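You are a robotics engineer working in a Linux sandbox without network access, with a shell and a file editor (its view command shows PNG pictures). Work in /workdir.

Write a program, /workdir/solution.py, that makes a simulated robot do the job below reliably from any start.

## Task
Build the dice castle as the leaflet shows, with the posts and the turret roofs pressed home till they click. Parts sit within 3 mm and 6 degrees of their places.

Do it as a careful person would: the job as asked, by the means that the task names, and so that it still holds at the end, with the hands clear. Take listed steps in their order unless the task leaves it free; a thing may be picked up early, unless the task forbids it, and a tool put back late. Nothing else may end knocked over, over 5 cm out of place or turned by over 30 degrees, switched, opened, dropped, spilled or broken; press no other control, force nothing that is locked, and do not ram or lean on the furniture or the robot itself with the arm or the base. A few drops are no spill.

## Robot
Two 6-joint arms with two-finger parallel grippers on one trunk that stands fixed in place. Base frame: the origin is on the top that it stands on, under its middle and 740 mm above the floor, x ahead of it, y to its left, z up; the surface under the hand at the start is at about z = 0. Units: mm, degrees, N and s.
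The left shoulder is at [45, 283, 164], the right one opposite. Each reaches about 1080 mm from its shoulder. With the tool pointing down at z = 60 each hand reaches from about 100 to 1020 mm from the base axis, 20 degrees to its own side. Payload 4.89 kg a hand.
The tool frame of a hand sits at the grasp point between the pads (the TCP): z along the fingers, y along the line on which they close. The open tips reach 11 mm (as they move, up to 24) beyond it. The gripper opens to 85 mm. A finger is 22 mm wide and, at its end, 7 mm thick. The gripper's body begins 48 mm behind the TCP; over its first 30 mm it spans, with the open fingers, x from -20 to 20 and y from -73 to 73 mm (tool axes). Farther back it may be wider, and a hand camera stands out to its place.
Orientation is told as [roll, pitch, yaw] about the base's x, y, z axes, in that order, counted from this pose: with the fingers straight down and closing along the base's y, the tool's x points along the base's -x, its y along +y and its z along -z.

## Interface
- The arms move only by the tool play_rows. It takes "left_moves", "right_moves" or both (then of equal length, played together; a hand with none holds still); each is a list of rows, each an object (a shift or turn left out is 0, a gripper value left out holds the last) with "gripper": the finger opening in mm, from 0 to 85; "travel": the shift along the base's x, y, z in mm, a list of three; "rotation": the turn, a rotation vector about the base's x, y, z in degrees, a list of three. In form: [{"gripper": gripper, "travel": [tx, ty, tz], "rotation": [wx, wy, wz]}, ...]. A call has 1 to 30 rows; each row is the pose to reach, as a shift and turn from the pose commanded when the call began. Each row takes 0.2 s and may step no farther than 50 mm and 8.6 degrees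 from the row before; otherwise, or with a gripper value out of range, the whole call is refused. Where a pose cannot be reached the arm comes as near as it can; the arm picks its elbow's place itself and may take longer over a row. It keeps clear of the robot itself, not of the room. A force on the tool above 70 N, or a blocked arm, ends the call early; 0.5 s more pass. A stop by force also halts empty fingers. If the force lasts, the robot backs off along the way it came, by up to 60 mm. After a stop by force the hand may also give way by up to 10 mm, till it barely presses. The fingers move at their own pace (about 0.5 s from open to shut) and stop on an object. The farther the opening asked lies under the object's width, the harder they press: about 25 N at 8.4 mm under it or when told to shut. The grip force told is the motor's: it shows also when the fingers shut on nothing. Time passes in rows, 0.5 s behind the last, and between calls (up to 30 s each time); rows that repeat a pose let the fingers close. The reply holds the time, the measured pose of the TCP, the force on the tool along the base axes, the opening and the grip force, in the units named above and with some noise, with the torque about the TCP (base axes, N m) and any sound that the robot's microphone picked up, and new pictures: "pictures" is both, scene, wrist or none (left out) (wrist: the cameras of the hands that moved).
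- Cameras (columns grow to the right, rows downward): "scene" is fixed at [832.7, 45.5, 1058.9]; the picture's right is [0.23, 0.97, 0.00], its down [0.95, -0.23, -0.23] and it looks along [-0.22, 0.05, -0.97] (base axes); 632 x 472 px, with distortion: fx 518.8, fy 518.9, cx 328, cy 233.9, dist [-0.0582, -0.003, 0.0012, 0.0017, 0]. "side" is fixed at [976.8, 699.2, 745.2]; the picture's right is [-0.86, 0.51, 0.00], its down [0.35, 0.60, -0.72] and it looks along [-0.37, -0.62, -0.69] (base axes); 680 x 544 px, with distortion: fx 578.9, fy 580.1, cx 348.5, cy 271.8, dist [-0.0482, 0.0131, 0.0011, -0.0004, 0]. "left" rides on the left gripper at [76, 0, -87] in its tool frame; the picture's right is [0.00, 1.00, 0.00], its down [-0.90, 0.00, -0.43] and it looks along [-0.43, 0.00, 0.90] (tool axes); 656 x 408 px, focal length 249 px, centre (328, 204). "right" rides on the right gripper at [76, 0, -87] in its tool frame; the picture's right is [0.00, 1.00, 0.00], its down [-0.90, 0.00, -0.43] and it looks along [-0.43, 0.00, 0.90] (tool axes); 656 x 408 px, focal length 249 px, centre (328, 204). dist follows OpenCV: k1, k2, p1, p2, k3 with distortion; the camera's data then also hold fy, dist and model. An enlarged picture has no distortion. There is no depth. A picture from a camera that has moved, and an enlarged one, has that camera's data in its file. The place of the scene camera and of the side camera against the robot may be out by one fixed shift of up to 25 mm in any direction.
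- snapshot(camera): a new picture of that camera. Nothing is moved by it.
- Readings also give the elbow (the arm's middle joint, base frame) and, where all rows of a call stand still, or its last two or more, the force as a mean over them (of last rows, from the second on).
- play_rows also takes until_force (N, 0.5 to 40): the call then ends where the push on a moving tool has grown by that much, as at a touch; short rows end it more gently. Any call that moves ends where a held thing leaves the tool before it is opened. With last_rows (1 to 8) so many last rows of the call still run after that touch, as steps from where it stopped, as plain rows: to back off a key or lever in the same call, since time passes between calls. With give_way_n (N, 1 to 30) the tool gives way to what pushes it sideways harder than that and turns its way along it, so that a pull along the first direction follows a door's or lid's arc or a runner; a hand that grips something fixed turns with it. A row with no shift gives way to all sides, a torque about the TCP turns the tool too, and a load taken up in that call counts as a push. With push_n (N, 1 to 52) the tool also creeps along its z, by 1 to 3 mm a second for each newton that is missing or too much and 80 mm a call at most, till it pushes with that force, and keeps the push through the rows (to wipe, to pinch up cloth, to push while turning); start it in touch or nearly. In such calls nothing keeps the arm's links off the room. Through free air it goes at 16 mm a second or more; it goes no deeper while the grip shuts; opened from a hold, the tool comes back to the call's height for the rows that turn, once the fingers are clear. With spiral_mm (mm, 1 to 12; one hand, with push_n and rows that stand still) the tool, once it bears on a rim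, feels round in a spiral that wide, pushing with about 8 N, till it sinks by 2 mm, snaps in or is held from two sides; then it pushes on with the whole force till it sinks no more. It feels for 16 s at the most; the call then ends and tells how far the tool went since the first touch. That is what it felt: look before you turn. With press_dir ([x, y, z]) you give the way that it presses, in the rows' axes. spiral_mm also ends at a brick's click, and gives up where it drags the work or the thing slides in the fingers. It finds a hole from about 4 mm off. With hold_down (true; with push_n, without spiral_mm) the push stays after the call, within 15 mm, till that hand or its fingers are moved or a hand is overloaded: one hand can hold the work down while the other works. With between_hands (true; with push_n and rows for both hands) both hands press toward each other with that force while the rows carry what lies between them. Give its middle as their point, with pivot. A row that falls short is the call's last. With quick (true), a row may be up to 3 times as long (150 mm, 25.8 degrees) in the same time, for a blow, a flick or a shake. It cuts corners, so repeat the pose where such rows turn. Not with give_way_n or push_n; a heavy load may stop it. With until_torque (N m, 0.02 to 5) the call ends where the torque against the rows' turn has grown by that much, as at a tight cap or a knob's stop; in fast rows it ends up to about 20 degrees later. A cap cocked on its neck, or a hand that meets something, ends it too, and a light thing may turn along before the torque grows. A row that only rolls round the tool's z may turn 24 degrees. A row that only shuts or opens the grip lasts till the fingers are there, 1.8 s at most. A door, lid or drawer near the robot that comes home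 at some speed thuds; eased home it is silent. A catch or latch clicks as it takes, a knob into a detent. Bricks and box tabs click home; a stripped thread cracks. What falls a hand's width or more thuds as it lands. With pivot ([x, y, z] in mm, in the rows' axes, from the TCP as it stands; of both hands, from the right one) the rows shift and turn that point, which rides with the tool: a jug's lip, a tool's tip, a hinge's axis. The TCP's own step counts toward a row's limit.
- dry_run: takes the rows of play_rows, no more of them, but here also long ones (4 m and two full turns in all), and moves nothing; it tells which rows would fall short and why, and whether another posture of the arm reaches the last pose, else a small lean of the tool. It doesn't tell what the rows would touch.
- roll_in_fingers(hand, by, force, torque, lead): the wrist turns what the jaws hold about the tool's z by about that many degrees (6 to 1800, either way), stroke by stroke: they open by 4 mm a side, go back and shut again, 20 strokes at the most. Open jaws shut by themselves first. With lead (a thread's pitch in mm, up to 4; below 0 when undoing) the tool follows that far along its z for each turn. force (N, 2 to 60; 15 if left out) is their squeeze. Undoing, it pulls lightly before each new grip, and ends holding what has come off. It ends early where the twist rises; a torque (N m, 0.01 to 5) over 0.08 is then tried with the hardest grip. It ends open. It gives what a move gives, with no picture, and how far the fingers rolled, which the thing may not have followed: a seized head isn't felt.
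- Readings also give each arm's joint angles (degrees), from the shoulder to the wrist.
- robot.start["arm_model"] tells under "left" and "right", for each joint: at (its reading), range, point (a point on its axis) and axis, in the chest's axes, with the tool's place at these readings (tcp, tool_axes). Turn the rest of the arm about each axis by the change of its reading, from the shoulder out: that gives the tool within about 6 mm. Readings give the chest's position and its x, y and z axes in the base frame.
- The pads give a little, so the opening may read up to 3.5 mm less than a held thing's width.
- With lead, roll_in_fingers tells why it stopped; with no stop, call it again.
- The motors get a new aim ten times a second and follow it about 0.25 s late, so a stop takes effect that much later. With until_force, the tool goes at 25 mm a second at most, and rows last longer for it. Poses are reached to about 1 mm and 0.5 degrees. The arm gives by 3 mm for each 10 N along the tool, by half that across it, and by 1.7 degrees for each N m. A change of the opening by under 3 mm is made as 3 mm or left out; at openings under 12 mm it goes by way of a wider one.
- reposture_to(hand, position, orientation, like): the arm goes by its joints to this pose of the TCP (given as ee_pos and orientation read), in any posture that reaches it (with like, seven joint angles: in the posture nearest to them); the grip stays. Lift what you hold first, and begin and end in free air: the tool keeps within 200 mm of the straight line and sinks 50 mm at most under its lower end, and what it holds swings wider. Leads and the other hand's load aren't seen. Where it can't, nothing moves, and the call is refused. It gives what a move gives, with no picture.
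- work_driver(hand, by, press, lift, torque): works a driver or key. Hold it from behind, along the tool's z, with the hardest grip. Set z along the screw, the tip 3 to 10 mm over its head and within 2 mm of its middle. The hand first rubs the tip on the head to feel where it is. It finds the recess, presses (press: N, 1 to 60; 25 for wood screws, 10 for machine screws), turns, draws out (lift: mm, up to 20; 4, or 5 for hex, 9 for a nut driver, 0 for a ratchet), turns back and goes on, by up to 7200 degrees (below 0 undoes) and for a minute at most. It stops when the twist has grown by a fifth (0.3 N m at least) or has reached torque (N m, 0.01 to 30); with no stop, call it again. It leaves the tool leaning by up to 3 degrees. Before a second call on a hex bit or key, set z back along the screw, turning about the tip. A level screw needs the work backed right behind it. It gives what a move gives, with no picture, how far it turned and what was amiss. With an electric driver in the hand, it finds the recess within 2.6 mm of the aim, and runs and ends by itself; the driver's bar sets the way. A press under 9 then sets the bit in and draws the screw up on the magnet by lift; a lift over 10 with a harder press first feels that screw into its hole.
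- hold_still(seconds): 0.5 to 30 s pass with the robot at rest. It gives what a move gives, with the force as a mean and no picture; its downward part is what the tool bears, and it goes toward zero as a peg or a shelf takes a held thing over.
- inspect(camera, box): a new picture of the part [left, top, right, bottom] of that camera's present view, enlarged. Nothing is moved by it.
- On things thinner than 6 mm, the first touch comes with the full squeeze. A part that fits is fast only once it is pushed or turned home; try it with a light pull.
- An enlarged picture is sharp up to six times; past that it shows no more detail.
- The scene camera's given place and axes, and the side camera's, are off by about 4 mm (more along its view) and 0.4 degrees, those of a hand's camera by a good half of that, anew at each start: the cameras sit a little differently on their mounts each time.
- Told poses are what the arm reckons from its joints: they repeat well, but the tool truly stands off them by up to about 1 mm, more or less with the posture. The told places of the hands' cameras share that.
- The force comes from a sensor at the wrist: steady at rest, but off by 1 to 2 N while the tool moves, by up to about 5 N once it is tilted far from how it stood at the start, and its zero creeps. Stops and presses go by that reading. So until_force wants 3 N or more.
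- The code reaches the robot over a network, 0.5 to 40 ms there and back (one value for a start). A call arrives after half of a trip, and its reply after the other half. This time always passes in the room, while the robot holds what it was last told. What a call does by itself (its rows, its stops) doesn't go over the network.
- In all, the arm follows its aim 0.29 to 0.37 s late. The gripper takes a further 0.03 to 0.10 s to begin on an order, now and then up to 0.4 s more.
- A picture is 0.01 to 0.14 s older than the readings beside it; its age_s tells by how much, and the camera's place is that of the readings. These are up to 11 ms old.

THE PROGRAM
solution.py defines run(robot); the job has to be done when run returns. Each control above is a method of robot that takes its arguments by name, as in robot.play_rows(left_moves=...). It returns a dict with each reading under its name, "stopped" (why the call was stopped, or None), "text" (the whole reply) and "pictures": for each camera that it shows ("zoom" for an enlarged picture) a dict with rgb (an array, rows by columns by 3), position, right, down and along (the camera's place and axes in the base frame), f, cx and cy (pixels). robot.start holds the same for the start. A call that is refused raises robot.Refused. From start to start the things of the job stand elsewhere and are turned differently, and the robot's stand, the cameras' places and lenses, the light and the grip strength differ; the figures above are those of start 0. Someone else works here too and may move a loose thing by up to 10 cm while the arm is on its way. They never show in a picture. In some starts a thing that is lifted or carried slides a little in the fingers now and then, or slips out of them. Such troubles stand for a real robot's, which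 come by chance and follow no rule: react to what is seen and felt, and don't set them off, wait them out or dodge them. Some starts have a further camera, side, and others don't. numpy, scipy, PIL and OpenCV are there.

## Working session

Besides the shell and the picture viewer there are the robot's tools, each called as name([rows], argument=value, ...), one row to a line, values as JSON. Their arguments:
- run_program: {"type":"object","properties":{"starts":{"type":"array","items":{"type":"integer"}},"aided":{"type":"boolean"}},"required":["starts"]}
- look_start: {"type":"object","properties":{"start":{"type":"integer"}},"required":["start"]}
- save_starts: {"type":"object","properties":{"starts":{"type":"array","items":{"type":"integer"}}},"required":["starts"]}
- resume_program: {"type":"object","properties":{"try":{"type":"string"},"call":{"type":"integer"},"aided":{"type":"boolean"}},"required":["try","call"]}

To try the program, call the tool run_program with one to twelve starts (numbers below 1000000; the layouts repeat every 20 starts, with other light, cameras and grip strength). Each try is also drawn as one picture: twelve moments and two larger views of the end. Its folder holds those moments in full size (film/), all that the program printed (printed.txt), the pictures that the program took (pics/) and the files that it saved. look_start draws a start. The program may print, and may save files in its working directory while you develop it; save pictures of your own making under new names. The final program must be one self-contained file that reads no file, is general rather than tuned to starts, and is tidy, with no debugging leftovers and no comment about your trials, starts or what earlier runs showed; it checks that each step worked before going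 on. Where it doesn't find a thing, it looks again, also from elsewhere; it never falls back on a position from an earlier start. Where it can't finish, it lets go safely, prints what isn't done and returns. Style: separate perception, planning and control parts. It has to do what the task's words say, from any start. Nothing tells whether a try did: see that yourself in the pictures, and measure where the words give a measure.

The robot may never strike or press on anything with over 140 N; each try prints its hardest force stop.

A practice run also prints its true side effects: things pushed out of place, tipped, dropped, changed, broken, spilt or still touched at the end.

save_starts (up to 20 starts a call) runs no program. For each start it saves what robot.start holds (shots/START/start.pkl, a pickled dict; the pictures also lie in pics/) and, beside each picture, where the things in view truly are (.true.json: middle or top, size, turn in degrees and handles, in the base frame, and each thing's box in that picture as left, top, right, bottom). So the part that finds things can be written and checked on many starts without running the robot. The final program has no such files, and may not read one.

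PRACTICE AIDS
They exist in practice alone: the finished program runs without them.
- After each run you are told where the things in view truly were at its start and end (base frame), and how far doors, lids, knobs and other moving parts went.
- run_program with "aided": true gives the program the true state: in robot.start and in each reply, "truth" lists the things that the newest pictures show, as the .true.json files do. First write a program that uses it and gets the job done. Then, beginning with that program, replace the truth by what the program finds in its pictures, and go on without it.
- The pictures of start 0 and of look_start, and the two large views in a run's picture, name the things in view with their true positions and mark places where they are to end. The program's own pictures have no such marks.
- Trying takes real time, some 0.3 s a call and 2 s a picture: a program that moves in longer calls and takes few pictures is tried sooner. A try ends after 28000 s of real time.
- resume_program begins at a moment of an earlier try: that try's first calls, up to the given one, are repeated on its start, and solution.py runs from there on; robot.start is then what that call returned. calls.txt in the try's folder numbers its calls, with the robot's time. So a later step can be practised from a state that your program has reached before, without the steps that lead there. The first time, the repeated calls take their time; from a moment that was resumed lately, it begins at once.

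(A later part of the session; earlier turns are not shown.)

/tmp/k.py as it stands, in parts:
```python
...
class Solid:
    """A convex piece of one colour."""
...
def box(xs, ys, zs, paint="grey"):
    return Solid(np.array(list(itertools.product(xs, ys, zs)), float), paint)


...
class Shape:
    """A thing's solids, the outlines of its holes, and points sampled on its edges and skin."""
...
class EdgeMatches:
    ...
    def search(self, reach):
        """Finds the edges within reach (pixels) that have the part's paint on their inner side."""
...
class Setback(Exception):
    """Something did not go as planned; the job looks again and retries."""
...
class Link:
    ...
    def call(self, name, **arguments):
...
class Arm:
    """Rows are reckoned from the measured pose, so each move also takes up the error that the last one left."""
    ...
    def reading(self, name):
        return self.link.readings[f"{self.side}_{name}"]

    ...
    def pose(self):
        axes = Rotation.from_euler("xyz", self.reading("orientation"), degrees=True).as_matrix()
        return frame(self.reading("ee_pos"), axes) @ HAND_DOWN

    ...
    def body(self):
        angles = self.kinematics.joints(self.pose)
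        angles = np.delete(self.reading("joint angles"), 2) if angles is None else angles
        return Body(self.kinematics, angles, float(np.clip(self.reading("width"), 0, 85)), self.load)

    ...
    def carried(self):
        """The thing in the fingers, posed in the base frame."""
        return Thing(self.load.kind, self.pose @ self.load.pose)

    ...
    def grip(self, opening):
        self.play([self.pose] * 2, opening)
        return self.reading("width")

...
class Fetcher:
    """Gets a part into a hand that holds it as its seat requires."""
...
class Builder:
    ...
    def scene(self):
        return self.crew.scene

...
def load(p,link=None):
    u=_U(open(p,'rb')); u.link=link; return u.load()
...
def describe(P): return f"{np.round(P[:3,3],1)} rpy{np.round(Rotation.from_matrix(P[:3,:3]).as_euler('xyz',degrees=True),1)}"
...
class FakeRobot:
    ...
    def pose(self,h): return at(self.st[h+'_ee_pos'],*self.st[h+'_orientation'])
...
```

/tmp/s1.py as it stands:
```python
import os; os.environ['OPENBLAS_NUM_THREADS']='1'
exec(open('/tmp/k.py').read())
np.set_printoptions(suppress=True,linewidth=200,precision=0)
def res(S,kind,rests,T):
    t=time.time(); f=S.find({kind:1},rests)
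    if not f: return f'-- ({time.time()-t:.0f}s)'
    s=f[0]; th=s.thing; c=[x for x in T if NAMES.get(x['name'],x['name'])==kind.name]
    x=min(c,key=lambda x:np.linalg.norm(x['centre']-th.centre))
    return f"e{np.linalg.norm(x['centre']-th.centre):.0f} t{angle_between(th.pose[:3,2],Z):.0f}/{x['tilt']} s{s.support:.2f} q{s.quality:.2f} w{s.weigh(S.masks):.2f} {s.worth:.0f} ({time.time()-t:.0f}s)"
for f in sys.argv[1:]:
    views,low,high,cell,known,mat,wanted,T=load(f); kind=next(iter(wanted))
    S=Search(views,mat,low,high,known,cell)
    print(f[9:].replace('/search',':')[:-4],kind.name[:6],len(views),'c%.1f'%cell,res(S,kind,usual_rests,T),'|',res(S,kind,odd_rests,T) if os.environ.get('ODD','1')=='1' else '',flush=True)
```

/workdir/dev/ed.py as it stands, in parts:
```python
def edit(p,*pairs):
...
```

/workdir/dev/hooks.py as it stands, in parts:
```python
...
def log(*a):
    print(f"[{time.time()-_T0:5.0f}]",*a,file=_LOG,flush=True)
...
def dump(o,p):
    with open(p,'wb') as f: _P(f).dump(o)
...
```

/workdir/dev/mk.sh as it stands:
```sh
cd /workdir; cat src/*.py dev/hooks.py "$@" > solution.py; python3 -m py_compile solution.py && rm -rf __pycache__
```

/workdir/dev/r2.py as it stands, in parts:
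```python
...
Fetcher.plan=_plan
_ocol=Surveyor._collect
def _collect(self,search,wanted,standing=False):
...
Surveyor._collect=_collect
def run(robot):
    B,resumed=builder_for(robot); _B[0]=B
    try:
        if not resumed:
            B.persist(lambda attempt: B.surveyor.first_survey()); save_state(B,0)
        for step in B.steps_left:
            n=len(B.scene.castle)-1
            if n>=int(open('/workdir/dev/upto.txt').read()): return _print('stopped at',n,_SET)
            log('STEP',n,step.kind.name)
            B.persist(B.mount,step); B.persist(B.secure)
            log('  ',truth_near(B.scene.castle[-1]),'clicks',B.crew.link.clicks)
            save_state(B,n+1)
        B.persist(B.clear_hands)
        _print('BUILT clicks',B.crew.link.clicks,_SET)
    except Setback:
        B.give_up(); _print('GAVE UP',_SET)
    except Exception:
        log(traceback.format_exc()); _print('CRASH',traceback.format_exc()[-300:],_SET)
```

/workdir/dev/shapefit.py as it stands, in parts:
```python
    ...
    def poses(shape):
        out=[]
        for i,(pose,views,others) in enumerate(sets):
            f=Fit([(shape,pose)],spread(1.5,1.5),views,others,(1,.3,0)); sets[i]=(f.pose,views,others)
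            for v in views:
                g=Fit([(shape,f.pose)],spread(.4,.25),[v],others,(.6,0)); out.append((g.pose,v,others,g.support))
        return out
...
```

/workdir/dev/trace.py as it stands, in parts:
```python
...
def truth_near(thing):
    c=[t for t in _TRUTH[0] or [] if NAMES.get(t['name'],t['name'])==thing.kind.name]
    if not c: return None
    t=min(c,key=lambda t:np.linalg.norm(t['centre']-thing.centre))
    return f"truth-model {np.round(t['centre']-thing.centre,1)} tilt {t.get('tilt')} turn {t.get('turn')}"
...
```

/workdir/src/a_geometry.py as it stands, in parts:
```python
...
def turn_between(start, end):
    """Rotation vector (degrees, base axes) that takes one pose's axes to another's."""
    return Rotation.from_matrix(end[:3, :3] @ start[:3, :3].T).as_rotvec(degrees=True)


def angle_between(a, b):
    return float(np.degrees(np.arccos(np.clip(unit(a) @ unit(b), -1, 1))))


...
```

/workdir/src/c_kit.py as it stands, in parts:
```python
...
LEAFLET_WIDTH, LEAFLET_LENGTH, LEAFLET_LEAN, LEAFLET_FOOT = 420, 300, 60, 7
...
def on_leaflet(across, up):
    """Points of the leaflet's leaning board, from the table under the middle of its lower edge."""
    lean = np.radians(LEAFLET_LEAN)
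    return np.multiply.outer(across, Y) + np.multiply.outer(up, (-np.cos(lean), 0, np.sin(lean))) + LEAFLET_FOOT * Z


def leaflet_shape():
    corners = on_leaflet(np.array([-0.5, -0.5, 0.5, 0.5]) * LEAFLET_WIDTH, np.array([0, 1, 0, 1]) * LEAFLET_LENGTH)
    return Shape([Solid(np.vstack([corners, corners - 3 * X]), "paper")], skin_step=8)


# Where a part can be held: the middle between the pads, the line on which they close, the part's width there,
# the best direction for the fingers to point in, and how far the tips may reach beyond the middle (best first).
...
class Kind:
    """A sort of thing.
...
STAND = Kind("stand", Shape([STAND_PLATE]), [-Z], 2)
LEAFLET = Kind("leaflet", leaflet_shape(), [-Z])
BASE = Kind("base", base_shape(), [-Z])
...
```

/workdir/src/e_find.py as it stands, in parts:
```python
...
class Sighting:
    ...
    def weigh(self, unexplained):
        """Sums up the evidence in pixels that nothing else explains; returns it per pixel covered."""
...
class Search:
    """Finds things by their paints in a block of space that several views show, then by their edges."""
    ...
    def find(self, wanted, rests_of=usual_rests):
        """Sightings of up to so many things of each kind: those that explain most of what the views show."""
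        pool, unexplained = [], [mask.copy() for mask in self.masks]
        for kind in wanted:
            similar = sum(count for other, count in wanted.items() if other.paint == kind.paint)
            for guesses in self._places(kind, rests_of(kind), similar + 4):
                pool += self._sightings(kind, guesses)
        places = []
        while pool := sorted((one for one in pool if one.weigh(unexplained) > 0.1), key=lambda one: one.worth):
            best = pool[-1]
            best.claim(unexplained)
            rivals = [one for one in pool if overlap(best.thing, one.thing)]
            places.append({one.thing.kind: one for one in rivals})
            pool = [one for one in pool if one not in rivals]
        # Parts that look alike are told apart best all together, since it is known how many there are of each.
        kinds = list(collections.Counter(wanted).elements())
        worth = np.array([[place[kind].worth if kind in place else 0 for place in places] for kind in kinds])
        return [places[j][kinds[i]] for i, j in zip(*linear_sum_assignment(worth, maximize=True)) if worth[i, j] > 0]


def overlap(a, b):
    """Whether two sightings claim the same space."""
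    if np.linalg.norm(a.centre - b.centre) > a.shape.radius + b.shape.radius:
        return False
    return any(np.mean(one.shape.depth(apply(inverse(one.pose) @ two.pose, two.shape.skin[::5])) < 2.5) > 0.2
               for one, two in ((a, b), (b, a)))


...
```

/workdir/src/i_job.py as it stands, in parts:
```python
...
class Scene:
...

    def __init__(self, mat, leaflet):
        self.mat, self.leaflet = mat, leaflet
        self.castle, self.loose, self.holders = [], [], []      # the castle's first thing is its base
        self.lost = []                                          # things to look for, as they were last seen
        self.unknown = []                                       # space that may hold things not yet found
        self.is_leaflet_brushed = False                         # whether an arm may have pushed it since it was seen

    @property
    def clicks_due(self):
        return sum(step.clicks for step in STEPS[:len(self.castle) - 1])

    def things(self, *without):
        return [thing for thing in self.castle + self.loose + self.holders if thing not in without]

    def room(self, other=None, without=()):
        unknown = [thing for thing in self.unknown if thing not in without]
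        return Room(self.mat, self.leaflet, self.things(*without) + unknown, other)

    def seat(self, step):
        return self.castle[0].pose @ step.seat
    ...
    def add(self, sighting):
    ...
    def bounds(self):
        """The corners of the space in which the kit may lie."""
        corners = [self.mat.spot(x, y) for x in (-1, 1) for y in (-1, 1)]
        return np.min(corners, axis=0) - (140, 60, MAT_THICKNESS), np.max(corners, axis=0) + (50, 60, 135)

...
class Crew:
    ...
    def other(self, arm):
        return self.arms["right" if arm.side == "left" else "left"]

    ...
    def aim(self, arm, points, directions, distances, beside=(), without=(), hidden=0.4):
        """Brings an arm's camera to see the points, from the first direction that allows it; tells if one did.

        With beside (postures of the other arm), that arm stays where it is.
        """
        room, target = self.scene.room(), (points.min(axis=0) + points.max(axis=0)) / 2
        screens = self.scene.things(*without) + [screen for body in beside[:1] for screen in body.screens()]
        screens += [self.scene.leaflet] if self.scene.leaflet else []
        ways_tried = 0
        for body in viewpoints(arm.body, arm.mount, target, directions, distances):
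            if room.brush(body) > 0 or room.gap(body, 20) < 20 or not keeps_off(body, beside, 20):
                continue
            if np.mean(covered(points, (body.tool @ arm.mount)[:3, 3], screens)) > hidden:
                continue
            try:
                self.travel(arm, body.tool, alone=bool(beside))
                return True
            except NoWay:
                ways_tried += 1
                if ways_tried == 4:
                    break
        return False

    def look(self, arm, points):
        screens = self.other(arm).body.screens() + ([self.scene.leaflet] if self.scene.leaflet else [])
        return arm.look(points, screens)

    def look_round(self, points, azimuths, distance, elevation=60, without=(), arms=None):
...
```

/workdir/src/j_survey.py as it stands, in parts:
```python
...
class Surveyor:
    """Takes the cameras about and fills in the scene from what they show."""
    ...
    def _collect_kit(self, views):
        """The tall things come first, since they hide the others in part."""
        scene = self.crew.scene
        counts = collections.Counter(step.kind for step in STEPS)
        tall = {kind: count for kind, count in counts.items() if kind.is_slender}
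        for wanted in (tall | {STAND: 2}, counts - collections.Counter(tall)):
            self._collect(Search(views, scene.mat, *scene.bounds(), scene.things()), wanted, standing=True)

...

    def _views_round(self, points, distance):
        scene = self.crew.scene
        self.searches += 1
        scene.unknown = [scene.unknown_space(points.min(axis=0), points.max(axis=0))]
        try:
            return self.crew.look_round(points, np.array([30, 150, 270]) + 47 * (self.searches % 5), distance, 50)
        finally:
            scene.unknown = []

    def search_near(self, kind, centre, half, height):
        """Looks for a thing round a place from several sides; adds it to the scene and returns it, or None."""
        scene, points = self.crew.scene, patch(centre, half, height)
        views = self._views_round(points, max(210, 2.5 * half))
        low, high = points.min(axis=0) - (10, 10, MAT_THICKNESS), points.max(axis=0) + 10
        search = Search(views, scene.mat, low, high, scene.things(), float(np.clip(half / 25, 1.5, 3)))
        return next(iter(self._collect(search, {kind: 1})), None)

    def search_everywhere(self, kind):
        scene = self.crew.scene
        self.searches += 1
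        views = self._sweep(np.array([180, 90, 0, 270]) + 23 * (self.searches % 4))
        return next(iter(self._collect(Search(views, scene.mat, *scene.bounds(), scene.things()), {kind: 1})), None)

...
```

View /tmp/m.png

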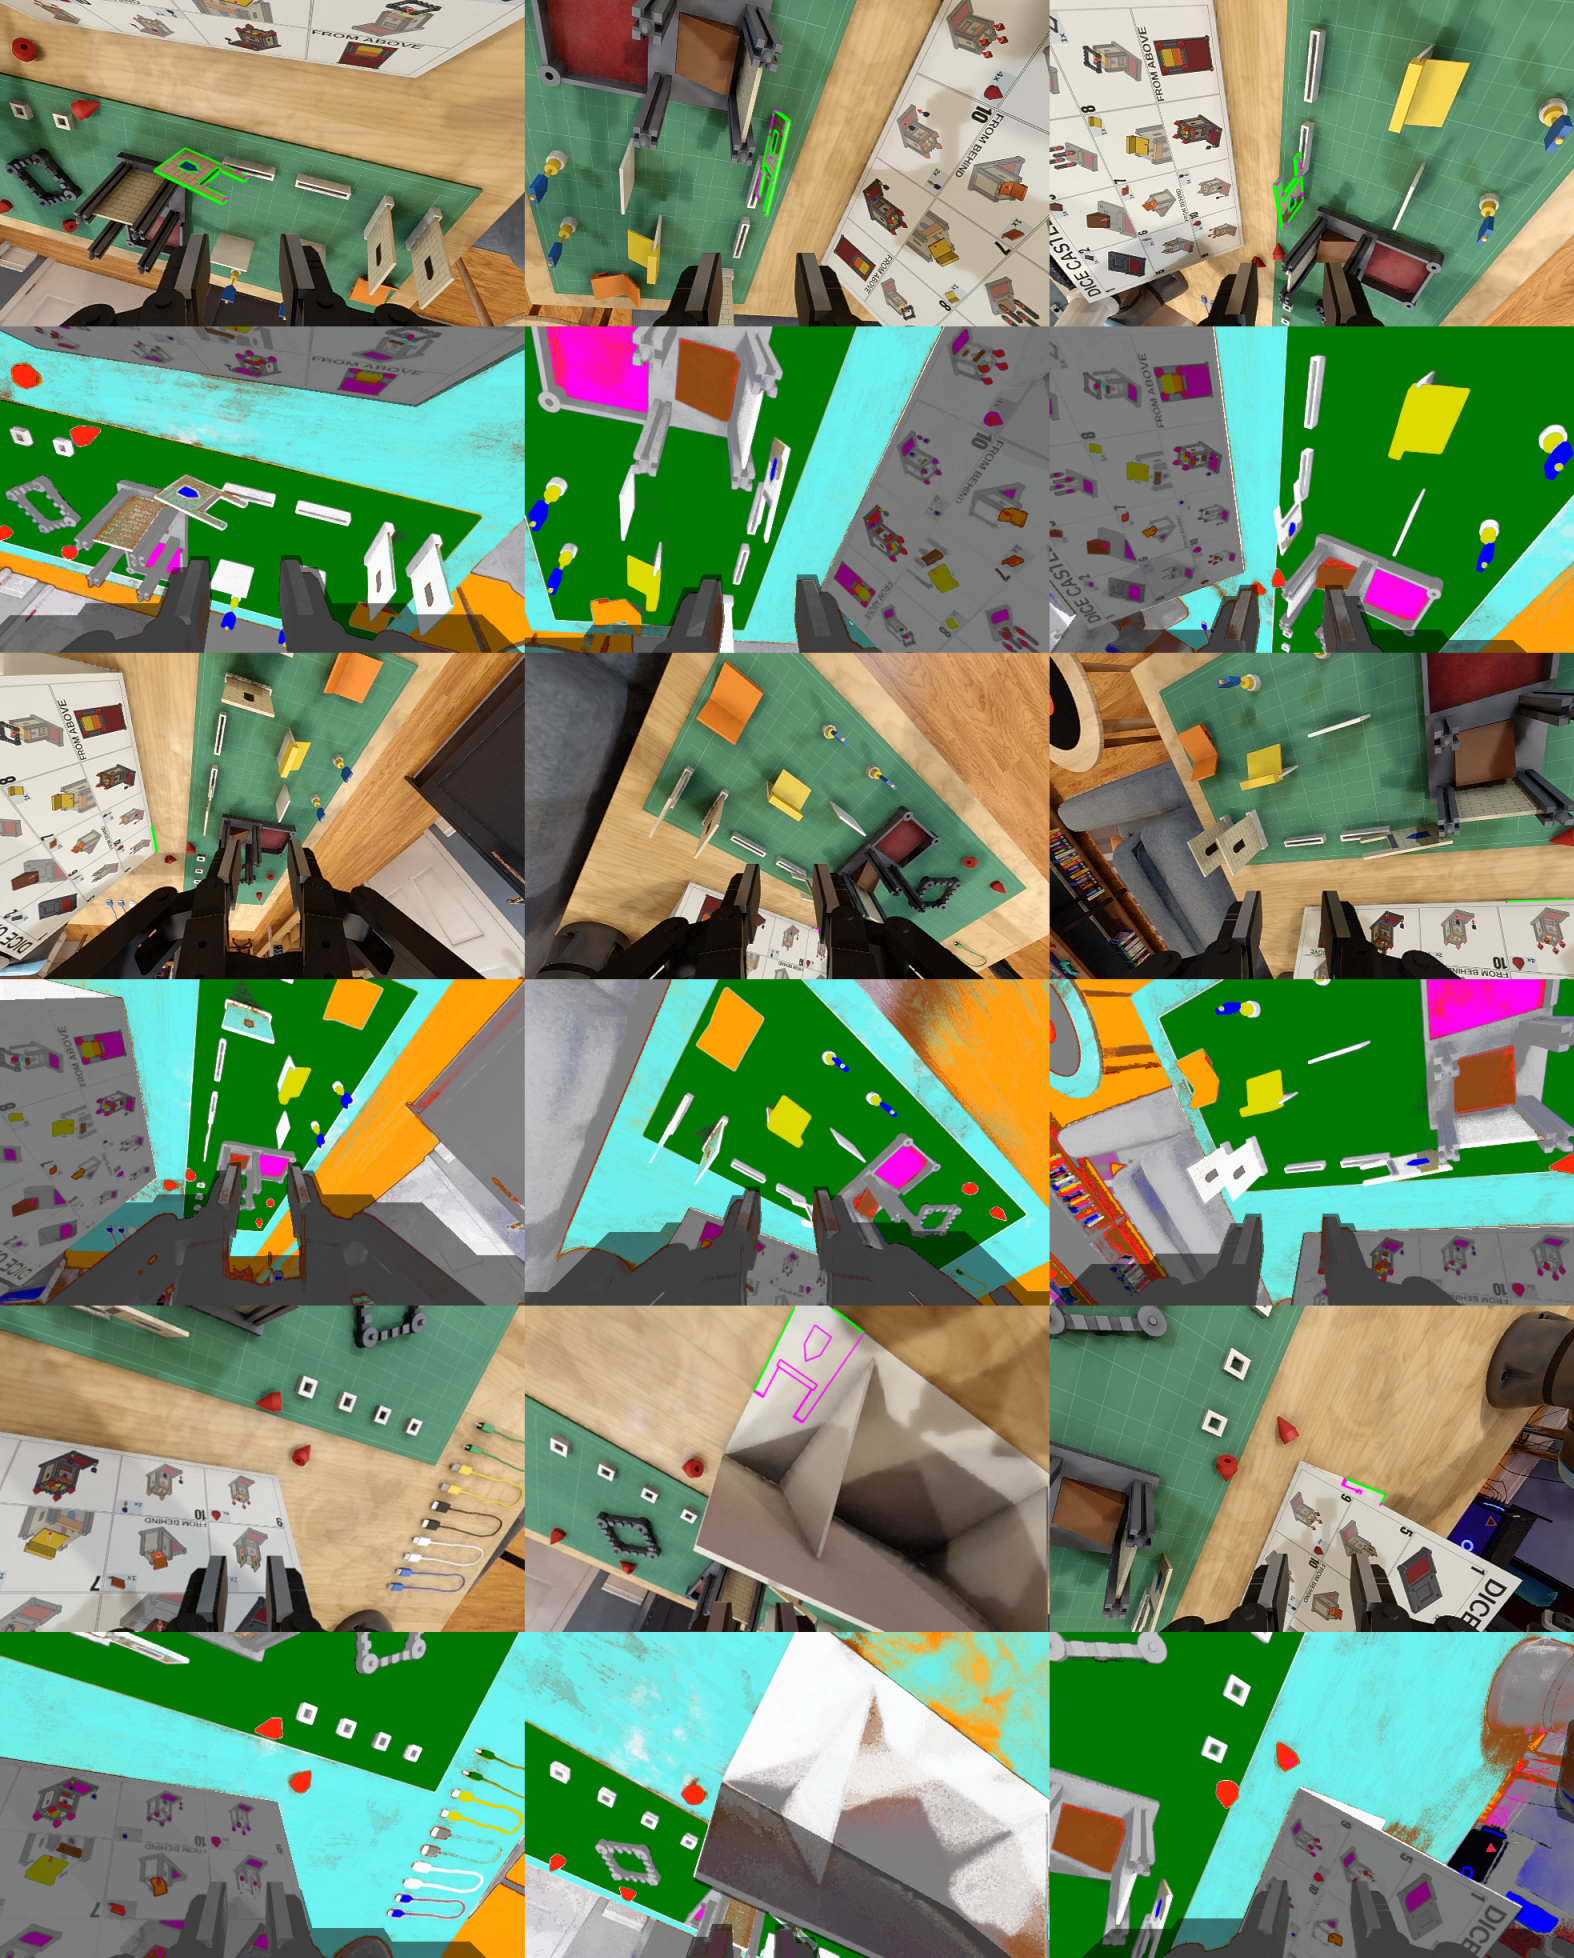

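```bash
cd /workdir; cat > /tmp/e.py <<'E'
exec(open('/workdir/dev/ed.py').read())
edit('c_kit.py',
 (("def leaflet_shape","# Where a part can be held"),
 '''def leaflet_shape(with_stand=False):
    """The board alone, or a wedge that holds it together with its stand."""
    corners = on_leaflet(np.array([-0.5, -0.5, 0.5, 0.5]) * LEAFLET_WIDTH, np.array([0, 1, 0, 1]) * LEAFLET_LENGTH)
    stand = box((-225, 12), (-222, 222), (0, 8)).vertices if with_stand else corners - 3 * X
    return Shape([Solid(np.vstack([corners, stand]), "paper")], skin_step=8)


'''),
 ('LEAFLET = Kind("leaflet", leaflet_shape(), [-Z])','LEAFLET, LEAFLET_WEDGE = Kind("leaflet", leaflet_shape(), [-Z]), leaflet_shape(with_stand=True)'))
edit('i_job.py',
 ("""        screens += [self.scene.leaflet] if self.scene.leaflet else []
""","""        screens += self.scene.screens
"""),
 ("""        screens = self.other(arm).body.screens() + ([self.scene.leaflet] if self.scene.leaflet else [])
        return arm.look(points, screens)
""","""        return arm.look(points, self.other(arm).body.screens() + self.scene.screens)
"""),
 ("""    def things(self, *without):""","""    @property
    def screens(self):
        return [(LEAFLET_WEDGE, self.leaflet.pose)] if self.leaflet else []

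    def things(self, *without):"""))
edit('e_find.py',("if one.weigh(unexplained) > 0.1), key=lambda one: one.worth):","if one.weigh(unexplained) * one.support > 0.06),\n                             key=lambda one: one.worth):"),
 ("""

def overlap(a, b):""",'''
    def find_one(self, kind):
        """A thing resting in a usual way, if that explains the views well, else in any way; or None."""
        found = self.find({kind: 1})
        if not found or found[0].support < 0.7:
            found = self.find({kind: 1}, odd_rests)
        return found[0] if found else None


def overlap(a, b):'''))
edit('j_survey.py',
 (("            self._collect(Search(views, scene.mat, *scene.bounds(), scene.things()), wanted, standing=True)","    def _views_round"),
 '''            for sighting in Search(views, scene.mat, *scene.bounds(), scene.things()).find(wanted, laid_out_rests):
                scene.add(sighting)

    def _collect(self, kind, search):
        sighting = search.find_one(kind)
        if sighting:
            self.crew.scene.add(sighting)
        return sighting and sighting.thing

'''),
 ("        return next(iter(self._collect(search, {kind: 1})), None)","        return self._collect(kind, search)"),
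 ("        return next(iter(self._collect(Search(views, scene.mat, *scene.bounds(), scene.things()), {kind: 1})), None)","        return self._collect(kind, Search(views, scene.mat, *scene.bounds(), scene.things()))"))
edit('/workdir/dev/r2.py',(("_ocol=Surveyor._collect","def run(robot)"),'''_ofo=Search.find_one
def _find_one(self,kind):
    t=time.time(); s=_ofo(self,kind)
    log('  search',kind.name,len(self.views),'views ->',s and f"{describe(s.thing.pose)} tilt {angle_between(s.thing.pose[:3,2],Z):.0f} s{s.support:.2f} {truth_near(s.thing)}",f'({time.time()-t:.0f}s)')
    if _SET:
        _PIC[0]+=1; dump((self.views,self.corner,self.far_corner,self.cell,self.known,self.mat,{kind:1},_TRUTH[0]),f'search{_PIC[0]:03d}.pkl'); log('   saved search',_PIC[0])
    return s
Search.find_one=_find_one
'''))
edit('/workdir/dev/hooks.py',("_IDS={","_NAMED['LEAFLET_WEDGE']=LEAFLET_WEDGE\n_IDS={"))
E
python3 /tmp/e.py; sh dev/build.sh; ls runs/02[24]*/search*.pkl | ODD=0 xargs -n 14 -P 2 python3 /tmp/s1.py
```

```text
start23:146 roof 3 c1.5 e1 t115/115 s0.96 q0.58 w0.56 7602 (1s) | 
start22:002 ramp 3 c3.0 e0 t0/0 s0.88 q0.41 w0.39 1591 (1s) | 
start23:160 roof 3 c1.5 e1 t115/115 s0.86 q0.46 w0.54 6714 (1s) | 
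start23:162 roof 3 c1.5 e1 t0/0 s0.96 q0.46 w0.55 5886 (1s) | 
start23:176 roof 3 c1.5 e278 t115/0 s0.89 q0.52 w0.55 7219 (1s) | 
start23:178 roof 3 c1.5 e263 t0/0 s0.95 q0.54 w0.55 6981 (1s) | 
start22:003 ramp 3 c2.1 e1 t1/0 s0.74 q0.35 w0.42 9516 (2s) | 
start27:154 roof 3 c1.5 e1 t115/115 s0.94 q0.61 w0.53 7960 (1s) | 
start27:156 roof 3 c1.5 e2 t0/0 s0.97 q0.68 w0.55 9233 (1s) | 
start27:170 roof 8 c3.0 e187 t114/0 s0.66 q0.36 w0.27 207 (1s) | 
start27:171 roof 3 c1.5 e187 t115/0 s0.73 q0.32 w0.52 4184 (1s) | 
start27:173 roof 3 c1.5 e225 t115/0 s0.82 q0.42 w0.54 5374 (1s) | 
start30:038 plain  3 c3.0 e2 t98/99 s0.86 q0.52 w0.48 2635 (2s) | 
start22:091 orange 3 c2.4 e0 t59/59 s0.85 q0.44 w0.57 16062 (6s) | 
start30:039 plain  3 c2.8 e1 t99/99 s0.82 q0.49 w0.51 15098 (2s) | 
start30:119 ring 3 c3.0 e1 t0/0 s0.75 q0.37 w0.45 8551 (1s) | 
start30:133 roof 3 c1.5 e71 t0/115 s0.85 q0.46 w0.55 6910 (1s) | 
start22:092 orange 2 c2.4 e0 t73/73 s0.81 q0.45 w0.57 10435 (4s) | 
start30:147 roof 3 c1.5 e86 t115/115 s0.83 q0.44 w0.51 5042 (1s) | 
start22:120 ring 3 c3.0 e0 t0/0 s0.77 q0.37 w0.35 7088 (1s) | 
start30:161 roof 3 c1.5 e1 t117/115 s0.66 q0.32 w0.52 3869 (1s) | 
start22:134 roof 3 c1.5 e118 t0/115 s0.98 q0.58 w0.55 7514 (1s) | 
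start30:175 roof 3 c1.5 e0 t115/115 s0.92 q0.46 w0.51 6305 (1s) | 
start22:148 roof 3 c1.5 e255 t115/115 s0.91 q0.55 w0.53 7533 (1s) | 
start30:177 roof 3 c1.5 e1 t116/115 s0.84 q0.43 w0.52 5395 (1s) | 
start22:162 roof 3 c1.5 e1 t115/115 s0.91 q0.48 w0.54 6562 (1s) | 
start40:136 roof 3 c3.0 e176 t1/115 s0.87 q0.49 w0.46 656 (1s) | 
start22:176 roof 3 c1.5 e1 t115/115 s0.91 q0.52 w0.54 7944 (1s) | 
start40:137 roof 3 c1.5 e176 t0/115 s0.97 q0.62 w0.55 7708 (1s) | 
start22:178 roof 3 c1.5 e1 t1/0 s0.89 q0.45 w0.55 5490 (1s) | 
start40:151 roof 3 c1.5 e1 t115/115 s0.92 q0.59 w0.55 8336 (1s) | 
start23:023 post 3 c3.0 e1 t0/0 s0.81 q0.39 w0.37 731 (0s) | 
start44:178 roof 3 c3.0 -- (0s) | 
start44:179 roof 8 c3.0 e167 t10/0 s0.50 q0.26 w0.29 153 (2s) | 
start44:180 roof 3 c1.5 e177 t114/0 s0.93 q0.49 w0.47 5921 (1s) | 
start23:090 orange 3 c2.4 e1 t72/73 s0.86 q0.46 w0.58 16115 (6s) | 
start23:118 ring 3 c3.0 e1 t0/0 s0.81 q0.39 w0.54 12912 (0s) | 
start23:132 roof 3 c1.5 e253 t0/115 s0.97 q0.47 w0.56 7027 (1s) | 
```

```bash
cd /workdir; cat > dev/drop.py <<'E'

# ---- dev: deliberate drops, to practise the recoveries ----
_dice=np.random.default_rng(int(os.getcwd().split('start')[-1].split('_')[0]) if 'start' in os.getcwd() else 0)
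_TODO=set()
for _group,_count in eval(open('/workdir/dev/drops.txt').read()): _TODO|=set(int(i) for i in _dice.permutation(_group)[:_count])
_ROWS=[None]
_otake=Fetcher.take
def _take(self,reach,thing):
    arm=_otake(self,reach,thing); n=len(self.crew.scene.castle)-1
    if n in _TODO: _TODO.discard(n); _ROWS[0]=int(_dice.integers(3,15))
    return arm
Fetcher.take=_take
_oplay=Arm.play
def _play(self,poses,opening=None,**o):
    if _ROWS[0] is None or not self.load or o: return _oplay(self,poses,opening,**o)
    if len(poses)<_ROWS[0]:
        _ROWS[0]-=len(poses); return _oplay(self,poses,opening,**o)
    n,_ROWS[0]=_ROWS[0],None; origin=self.pose
    rows=[{"travel":(p[:3,3]-origin[:3,3]).tolist(),"rotation":turn_between(origin,p).tolist()} for p in poses[:n]]
    rows[max(n-3,0)]["gripper"]=float(min(85,self.reading("width")+9))
    self.link.call("play_rows",**{f"{self.side}_moves":rows+rows[-1:]*2})
    log('DROP',self.load.kind.name,describe(self.carried.pose))
    self.grip(0)
    raise Setback('drop did not work')
Arm.play=_play
E
echo "[([1,2,3,4],2),([5,6,7,8],2),([0,9,10,11],1),([12,13,14,15],1),([16,17],1)]" > dev/drops.txt; sh dev/mk.sh dev/trace.py dev/r2.py dev/drop.py; rm -rf runs/01[0-9]*/pics runs/02[0-2]*/pics
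```

```text
(no output)
```

run_program(starts=[34,35,36,37], aided=true)

```text
start 34: the program ran to its end; ended at 4030 s after 2598 calls; force stops 0; side effects: none; picture: runs/025_start34/film.png
truly, at the start (base frame, mm): dice ramp middle [716.0, -195.0, 26.0], turned -92.0 degrees; battlement ring middle [403.0, -199.0, 16.0], turned -72.0 degrees; gate wall middle [501.0, 175.0, 56.0], turned 90.0 degrees; plain wall middle [501.0, 275.0, 56.0], turned 90.0 degrees; window wall middle [530.0, 359.0, 62.0], turned -180.0 degrees; window wall middle [530.0, 419.0, 62.0], turned -180.0 degrees; orange baffle middle [612.0, 354.0, 27.0], turned 6.0 degrees; yellow baffle middle [631.0, 285.0, 58.0], turned 90.0 degrees; banner middle [730.0, 185.0, 44.0], turned 90.0 degrees; banner middle [730.0, 285.0, 44.0], turned 90.0 degrees; corner post middle [500.0, -95.0, 71.0], turned 90.0 degrees; corner post middle [500.0, -160.0, 71.0], turned 90.0 degrees; corner post middle [500.0, -225.0, 71.0], turned 90.0 degrees; corner post middle [500.0, -290.0, 71.0], turned 90.0 degrees; turret roof middle [498.0, 16.0, 14.0], turned 177.0 degrees; turret roof middle [535.0, -244.0, 14.0], turned -74.0 degrees
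truly, at the end (base frame, mm): dice ramp middle [586.0, 36.0, 29.0], turned 90.0 degrees; battlement ring middle [404.0, -198.0, 16.0], turned -73.0 degrees; gate wall middle [623.0, 35.0, 70.0], turned 90.0 degrees; plain wall middle [550.0, 36.0, 70.0], turned 90.0 degrees; window wall middle [586.0, -1.0, 76.0], turned -180.0 degrees; window wall middle [586.0, 71.0, 76.0], turned 0.0 degrees; orange baffle middle [606.0, 35.0, 98.0], turned 90.0 degrees; yellow baffle middle [567.0, 35.0, 109.0], turned 90.0 degrees; banner middle [731.0, 185.0, 44.0], turned 90.0 degrees; banner middle [731.0, 285.0, 44.0], turned 90.0 degrees; corner post middle [622.0, -1.0, 75.0], turned 89.0 degrees; corner post middle [624.0, 71.0, 77.0], turned 89.0 degrees; corner post middle [550.0, 72.0, 75.0], turned 88.0 degrees; corner post middle [550.0, 0.0, 75.0], turned 89.0 degrees; turret roof middle [499.0, 16.0, 14.0], turned 177.0 degrees; turret roof middle [535.0, -243.0, 14.0], turned -74.0 degrees
GAVE UP ['2:post lost', '4:post lost', '5:plain wall lost', '7:window wall lost', '9:orange baffle lost', '10:castle has shifted', "11:ring doesn't go in", "11:ring doesn't go in", "11:ring doesn't go in", "11:ring doesn't go in", "11:ring doesn't go in", "11:ring doesn't go in", "11:ring doesn't go in", "11:ring doesn't go in", "11:ring doesn't go in", "11:ring doesn't go in", "11:ring doesn't go in", "11:ring doesn't go in"]

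start 35: the program ran to its end; ended at 164 s after 60 calls; force stops 0; side effects: tower ramp is still touched; picture: runs/025_start35/film.png
truly, at the start (base frame, mm): dice ramp middle [569.0, -262.0, 26.0], turned 11.0 degrees; battlement ring middle [620.0, -105.0, 19.0], turned -98.0 degrees; gate wall middle [501.0, 175.0, 56.0], turned 90.0 degrees; plain wall middle [501.0, 275.0, 56.0], turned 90.0 degrees; window wall middle [530.0, 359.0, 62.0], turned -180.0 degrees; window wall middle [530.0, 419.0, 62.0], turned -180.0 degrees; orange baffle middle [634.0, 175.0, 46.0], turned 90.0 degrees; yellow baffle middle [631.0, 285.0, 58.0], turned 90.0 degrees; banner middle [730.0, 185.0, 44.0], turned 90.0 degrees; banner middle [730.0, 285.0, 44.0], turned 90.0 degrees; corner post middle [500.0, -95.0, 71.0], turned 90.0 degrees; corner post middle [500.0, -160.0, 71.0], turned 90.0 degrees; corner post middle [500.0, -225.0, 71.0], turned 90.0 degrees; corner post middle [500.0, -290.0, 71.0], turned 90.0 degrees; turret roof middle [700.0, -156.0, 14.0], turned 68.0 degrees; turret roof middle [678.0, -270.0, 14.0], turned 73.0 degrees
truly, at the end (base frame, mm): dice ramp middle [562.0, -283.0, 26.0], turned 11.0 degrees; battlement ring middle [620.0, -105.0, 19.0], turned -98.0 degrees; gate wall middle [501.0, 175.0, 56.0], turned 90.0 degrees; plain wall middle [501.0, 275.0, 56.0], turned 90.0 degrees; window wall middle [530.0, 358.0, 62.0], turned 180.0 degrees; window wall middle [530.0, 418.0, 62.0], turned 180.0 degrees; orange baffle middle [634.0, 175.0, 46.0], turned 90.0 degrees; yellow baffle middle [631.0, 285.0, 58.0], turned 90.0 degrees; banner middle [730.0, 185.0, 44.0], turned 90.0 degrees; banner middle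 [730.0, 285.0, 44.0], turned 90.0 degrees; corner post middle [500.0, -95.0, 71.0], turned 90.0 degrees; corner post middle [500.0, -160.0, 71.0], turned 90.0 degrees; corner post middle [500.0, -225.0, 71.0], turned 90.0 degrees; corner post middle [500.0, -290.0, 71.0], turned 90.0 degrees; turret roof middle [700.0, -156.0, 14.0], turned 68.0 degrees; turret roof middle [678.0, -270.0, 14.0], turned 73.0 degrees
GAVE UP ['0:drop did not work', "0:ramp doesn't go back to where it was", '0:there is no place to put ramp down', '0:there is no place to put ramp down', '0:there is no place to put ramp down', '0:there is no place to put ramp down', '0:there is no place to put ramp down', '0:there is no place to put ramp down', '0:there is no place to put ramp down', '0:there is no place to put ramp down', '0:there is no place to put ramp down', '0:there is no place to put ramp down', '0:there is no place to put ramp down', '0:there is no place to put ramp down', '0:there is no place to put ramp down', '0:there is no place to put ramp down', '0:there is no place to put ramp down', '0:there is no place to put ramp down', '0:there is no place to put ramp down', '0:there is no place to put ramp down', '0:there is no place to put ramp down', '0:there is no place to put ramp down', '0:there is no place to put ramp down', '0:there is no place to put ramp down']

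start 36: the program ran to its end; ended at 1173 s after 469 calls; force stops 0; side effects: none; picture: runs/025_start36/film.png
truly, at the start (base frame, mm): dice ramp middle [460.0, -37.0, 26.0], turned 66.0 degrees; battlement ring middle [627.0, -180.0, 19.0], turned 71.0 degrees; gate wall middle [501.0, 175.0, 56.0], turned 90.0 degrees; plain wall middle [501.0, 275.0, 56.0], turned 90.0 degrees; window wall middle [530.0, 359.0, 62.0], turned -180.0 degrees; window wall middle [530.0, 419.0, 62.0], turned -180.0 degrees; orange baffle middle [634.0, 175.0, 46.0], turned 90.0 degrees; yellow baffle middle [631.0, 285.0, 58.0], turned 90.0 degrees; banner middle [730.0, 185.0, 44.0], turned 90.0 degrees; banner middle [730.0, 285.0, 44.0], turned 90.0 degrees; corner post middle [500.0, -95.0, 71.0], turned 90.0 degrees; corner post middle [500.0, -160.0, 71.0], turned 90.0 degrees; corner post middle [500.0, -225.0, 71.0], turned 90.0 degrees; corner post middle [500.0, -290.0, 71.0], turned 90.0 degrees; turret roof middle [423.0, -136.0, 8.0], turned 15.0 degrees; turret roof middle [525.0, -58.0, 14.0], turned 167.0 degrees
truly, at the end (base frame, mm): dice ramp middle [583.0, 35.0, 29.0], turned 90.0 degrees; battlement ring middle [627.0, -180.0, 19.0], turned 71.0 degrees; gate wall middle [502.0, 175.0, 56.0], turned 90.0 degrees; plain wall middle [563.0, 299.0, 8.0], turned 90.0 degrees; window wall middle [530.0, 358.0, 62.0], turned 180.0 degrees; window wall middle [530.0, 418.0, 62.0], turned 180.0 degrees; orange baffle middle [634.0, 175.0, 46.0], turned 90.0 degrees; yellow baffle middle [631.0, 285.0, 58.0], turned 90.0 degrees; banner middle [730.0, 185.0, 44.0], turned 90.0 degrees; banner middle [730.0, 285.0, 44.0],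 turned 90.0 degrees; corner post middle [547.0, -1.0, 75.0], turned 89.0 degrees; corner post middle [619.0, -1.0, 75.0], turned 179.0 degrees; corner post middle [619.0, 71.0, 75.0], turned 89.0 degrees; corner post middle [547.0, 71.0, 75.0], turned 89.0 degrees; turret roof middle [423.0, -136.0, 8.0], turned 15.0 degrees; turret roof middle [518.0, -75.0, 14.0], turned -123.0 degrees
GAVE UP ['1:post lost', '2:post lost', '5:plain wall lost', '5:plain wall lost', '5:plain wall lost', '5:plain wall lost', '5:plain wall lost', '5:plain wall lost', '5:plain wall lost', '5:plain wall lost', '5:plain wall lost', '5:plain wall lost', '5:plain wall lost', '5:plain wall lost']

start 37: the program ran to its end; ended at 2121 s after 934 calls; force stops 0; side effects: none; picture: runs/025_start37/film.png
truly, at the start (base frame, mm): dice ramp middle [645.0, -232.0, 26.0], turned -146.0 degrees; battlement ring middle [631.0, -91.0, 19.0], turned 6.0 degrees; gate wall middle [501.0, 175.0, 56.0], turned 90.0 degrees; plain wall middle [501.0, 275.0, 56.0], turned 90.0 degrees; window wall middle [530.0, 359.0, 62.0], turned -180.0 degrees; window wall middle [530.0, 417.0, 61.0], turned -180.0 degrees; orange baffle middle [601.0, 441.0, 24.0], turned -70.0 degrees; yellow baffle middle [631.0, 285.0, 58.0], turned 90.0 degrees; banner middle [730.0, 185.0, 44.0], turned 90.0 degrees; banner middle [730.0, 285.0, 44.0], turned 90.0 degrees; corner post middle [500.0, -95.0, 71.0], turned 90.0 degrees; corner post middle [500.0, -160.0, 71.0], turned 90.0 degrees; corner post middle [500.0, -225.0, 71.0], turned 90.0 degrees; corner post middle [500.0, -290.0, 71.0], turned 90.0 degrees; turret roof middle [541.0, -53.0, 14.0], turned -118.0 degrees; turret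 roof middle [486.0, 4.0, 14.0], turned 58.0 degrees
truly, at the end (base frame, mm): dice ramp middle [584.0, 35.0, 29.0], turned 90.0 degrees; battlement ring middle [583.0, 34.0, 145.0], turned 0.0 degrees; gate wall middle [619.0, 35.0, 70.0], turned 90.0 degrees; plain wall middle [548.0, 35.0, 70.0], turned 90.0 degrees; window wall middle [584.0, -1.0, 76.0], turned -180.0 degrees; window wall middle [583.0, 71.0, 76.0], turned -180.0 degrees; orange baffle middle [603.0, 35.0, 98.0], turned 90.0 degrees; yellow baffle middle [564.0, 34.0, 109.0], turned 90.0 degrees; banner middle [716.0, -12.0, 58.0], turned 91.0 degrees; banner middle [715.0, 82.0, 58.0], turned -90.0 degrees; corner post middle [547.0, -1.0, 75.0], turned 90.0 degrees; corner post middle [547.0, 71.0, 75.0], turned 90.0 degrees; corner post middle [619.0, 71.0, 75.0], turned 90.0 degrees; corner post middle [619.0, -1.0, 75.0], turned 90.0 degrees; turret roof middle [619.0, -2.0, 167.0], turned -32.0 degrees; turret roof middle [619.0, 70.0, 167.0], turned 26.0 degrees
BUILT clicks 8 ['1:post lost', '2:post lost', '7:window wall lost', '8:window wall lost', '11:ring lost', '12:roof has slid too far in fingers', '12:roof lost', '14:roof lost', '17:banner lost', '17:banner lost', '17:banner lost', '17:banner lost']
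```

```bash
cd /workdir; wc -l src/*.py; ls runs | tail -8; cat dev/drops.txt; cat dev/lg.sh
```

```text
    88 src/a_geometry.py
   122 src/b_shapes.py
   171 src/c_kit.py
   293 src/d_fit.py
   339 src/e_find.py
   294 src/f_plan.py
   250 src/g_choose.py
   202 src/h_control.py
   154 src/i_job.py
   165 src/j_survey.py
   170 src/k_fetch.py
   174 src/l_fit.py
   106 src/m_build.py
  2528 total
024_start40
024_start44
024_start51
024_start53
025_start34
025_start35
025_start36
025_start37
[([1,2,3,4],2),([5,6,7,8],2),([0,9,10,11],1),([12,13,14,15],1),([16,17],1)]
# usage: lg.sh run from to
sed -n "/$2/,/${3:-ZZZZ}/p" /workdir/runs/$1*/log.txt | grep -v ' own ' | grep -v castle_views | sed -E "s/'press_dir': \[0, 0, -1\]//; s/until_force/uf/; s/ sd\[.*//; s/stopped in row ([0-9]+) \([a-z]+ hand\)/row\1/" | cut -c1-${W:-190}
```

```bash
cd /workdir; cat src/m_build.py
```

```text
# ======================================================================================
# The job: step by step, with a new look and a new try after each setback
# ======================================================================================

class Builder:
    ATTEMPTS = 12

    def __init__(self, robot):
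        self.crew = Crew(Link(robot))
        self.surveyor, self.fitter = Surveyor(self.crew), Fitter(self.crew)
        self.fetcher = Fetcher(self.crew, self.surveyor)
        self.at_seat = False    # whether the present part may be on its seat already
        self.eyes = []          # the arms whose cameras then see it

    @property
    def scene(self):
        return self.crew.scene

    @property
    def steps_left(self):
        return STEPS[len(self.scene.castle) - 1:] if self.scene and self.scene.castle else STEPS

    def persist(self, task, *arguments):
        """Runs a task, which is told the number of the attempt, till it goes through."""
        for attempt in range(self.ATTEMPTS):
            try:
                return task(attempt, *arguments)
            except Setback as setback:
                print(f"Setback: {setback}")
                self.eyes = []
                if isinstance(setback, Lost):
                    self.scene.lose(setback.thing)
        raise Setback("too many setbacks")

    def mount(self, attempt, step):
        arm = self.crew.carrier()
        if arm and (attempt % 5 == 0 or not self.fitter.can_fit(arm, step)):
            self.fetcher.put_aside(arm)
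        self.find_lost(step)
        self.surveyor.check_leaflet()
        if not self.at_seat:
            arm = self.crew.carrier() or self.fetcher.fetch(step, attempt)
            self.eyes, self.at_seat = self.fitter.insert(arm, step, attempt > 0), True
        self.confirm(step)

    def find_lost(self, step=None):
        """Finds what is missing; a step's part that dropped right over its seat may well have slid home."""
        while self.scene.lost:
            thing = self.scene.lost.pop()
            over = (thing.pose - self.scene.seat(step))[:3, 3] if step and thing.kind is step.kind else -Z
            if np.hypot(*over[:2]) < 4 and over[2] > 0.01:
                self.at_seat = True
            else:
                self.surveyor.find_again(thing)

    def confirm(self, step):
        """Makes sure that the part sits, and then counts it to the castle."""
        scene = self.scene
        part = Thing(step.kind, scene.seat(step))
        fit = self.fitter.sight_part(step, self.eyes)
        self.at_seat = False
        if sits(step, part.pose, fit):
            scene.castle.append(part)
        elif fit.support > 0.55:
            scene.loose.append(Thing(step.kind, fit.pose))
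            scene.loose[-1].examined = True
            raise Setback(f"the {step.kind.name} doesn't sit right")
        else:
            raise Lost(part)

    def secure(self, attempt):
        self.find_lost()
        self.fitter.secure()

    def clear_hands(self, attempt):
        if arm := self.crew.carrier():
            self.fetcher.put_aside(arm)
        self.crew.park_both()

    def build(self):
        self.persist(lambda attempt: self.surveyor.first_survey())
        for step in self.steps_left:
            self.persist(self.mount, step)
            self.persist(self.secure)
        self.persist(self.clear_hands)

    def give_up(self):
        print("Not done:", ", ".join(step.kind.name for step in self.steps_left) or "the last check")
        if self.scene:
            try:
                self.persist(self.clear_hands)
            except Setback:
                print("The hands could not be cleared.")


def run(robot):
    builder = Builder(robot)
    try:
        builder.build()
    except Setback:
        builder.give_up()
    else:
        missing = builder.scene.clicks_due - builder.crew.link.clicks
        print(f"Not done: {missing} of the posts and roofs did not click." if missing > 0 else "The castle is built.")
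```

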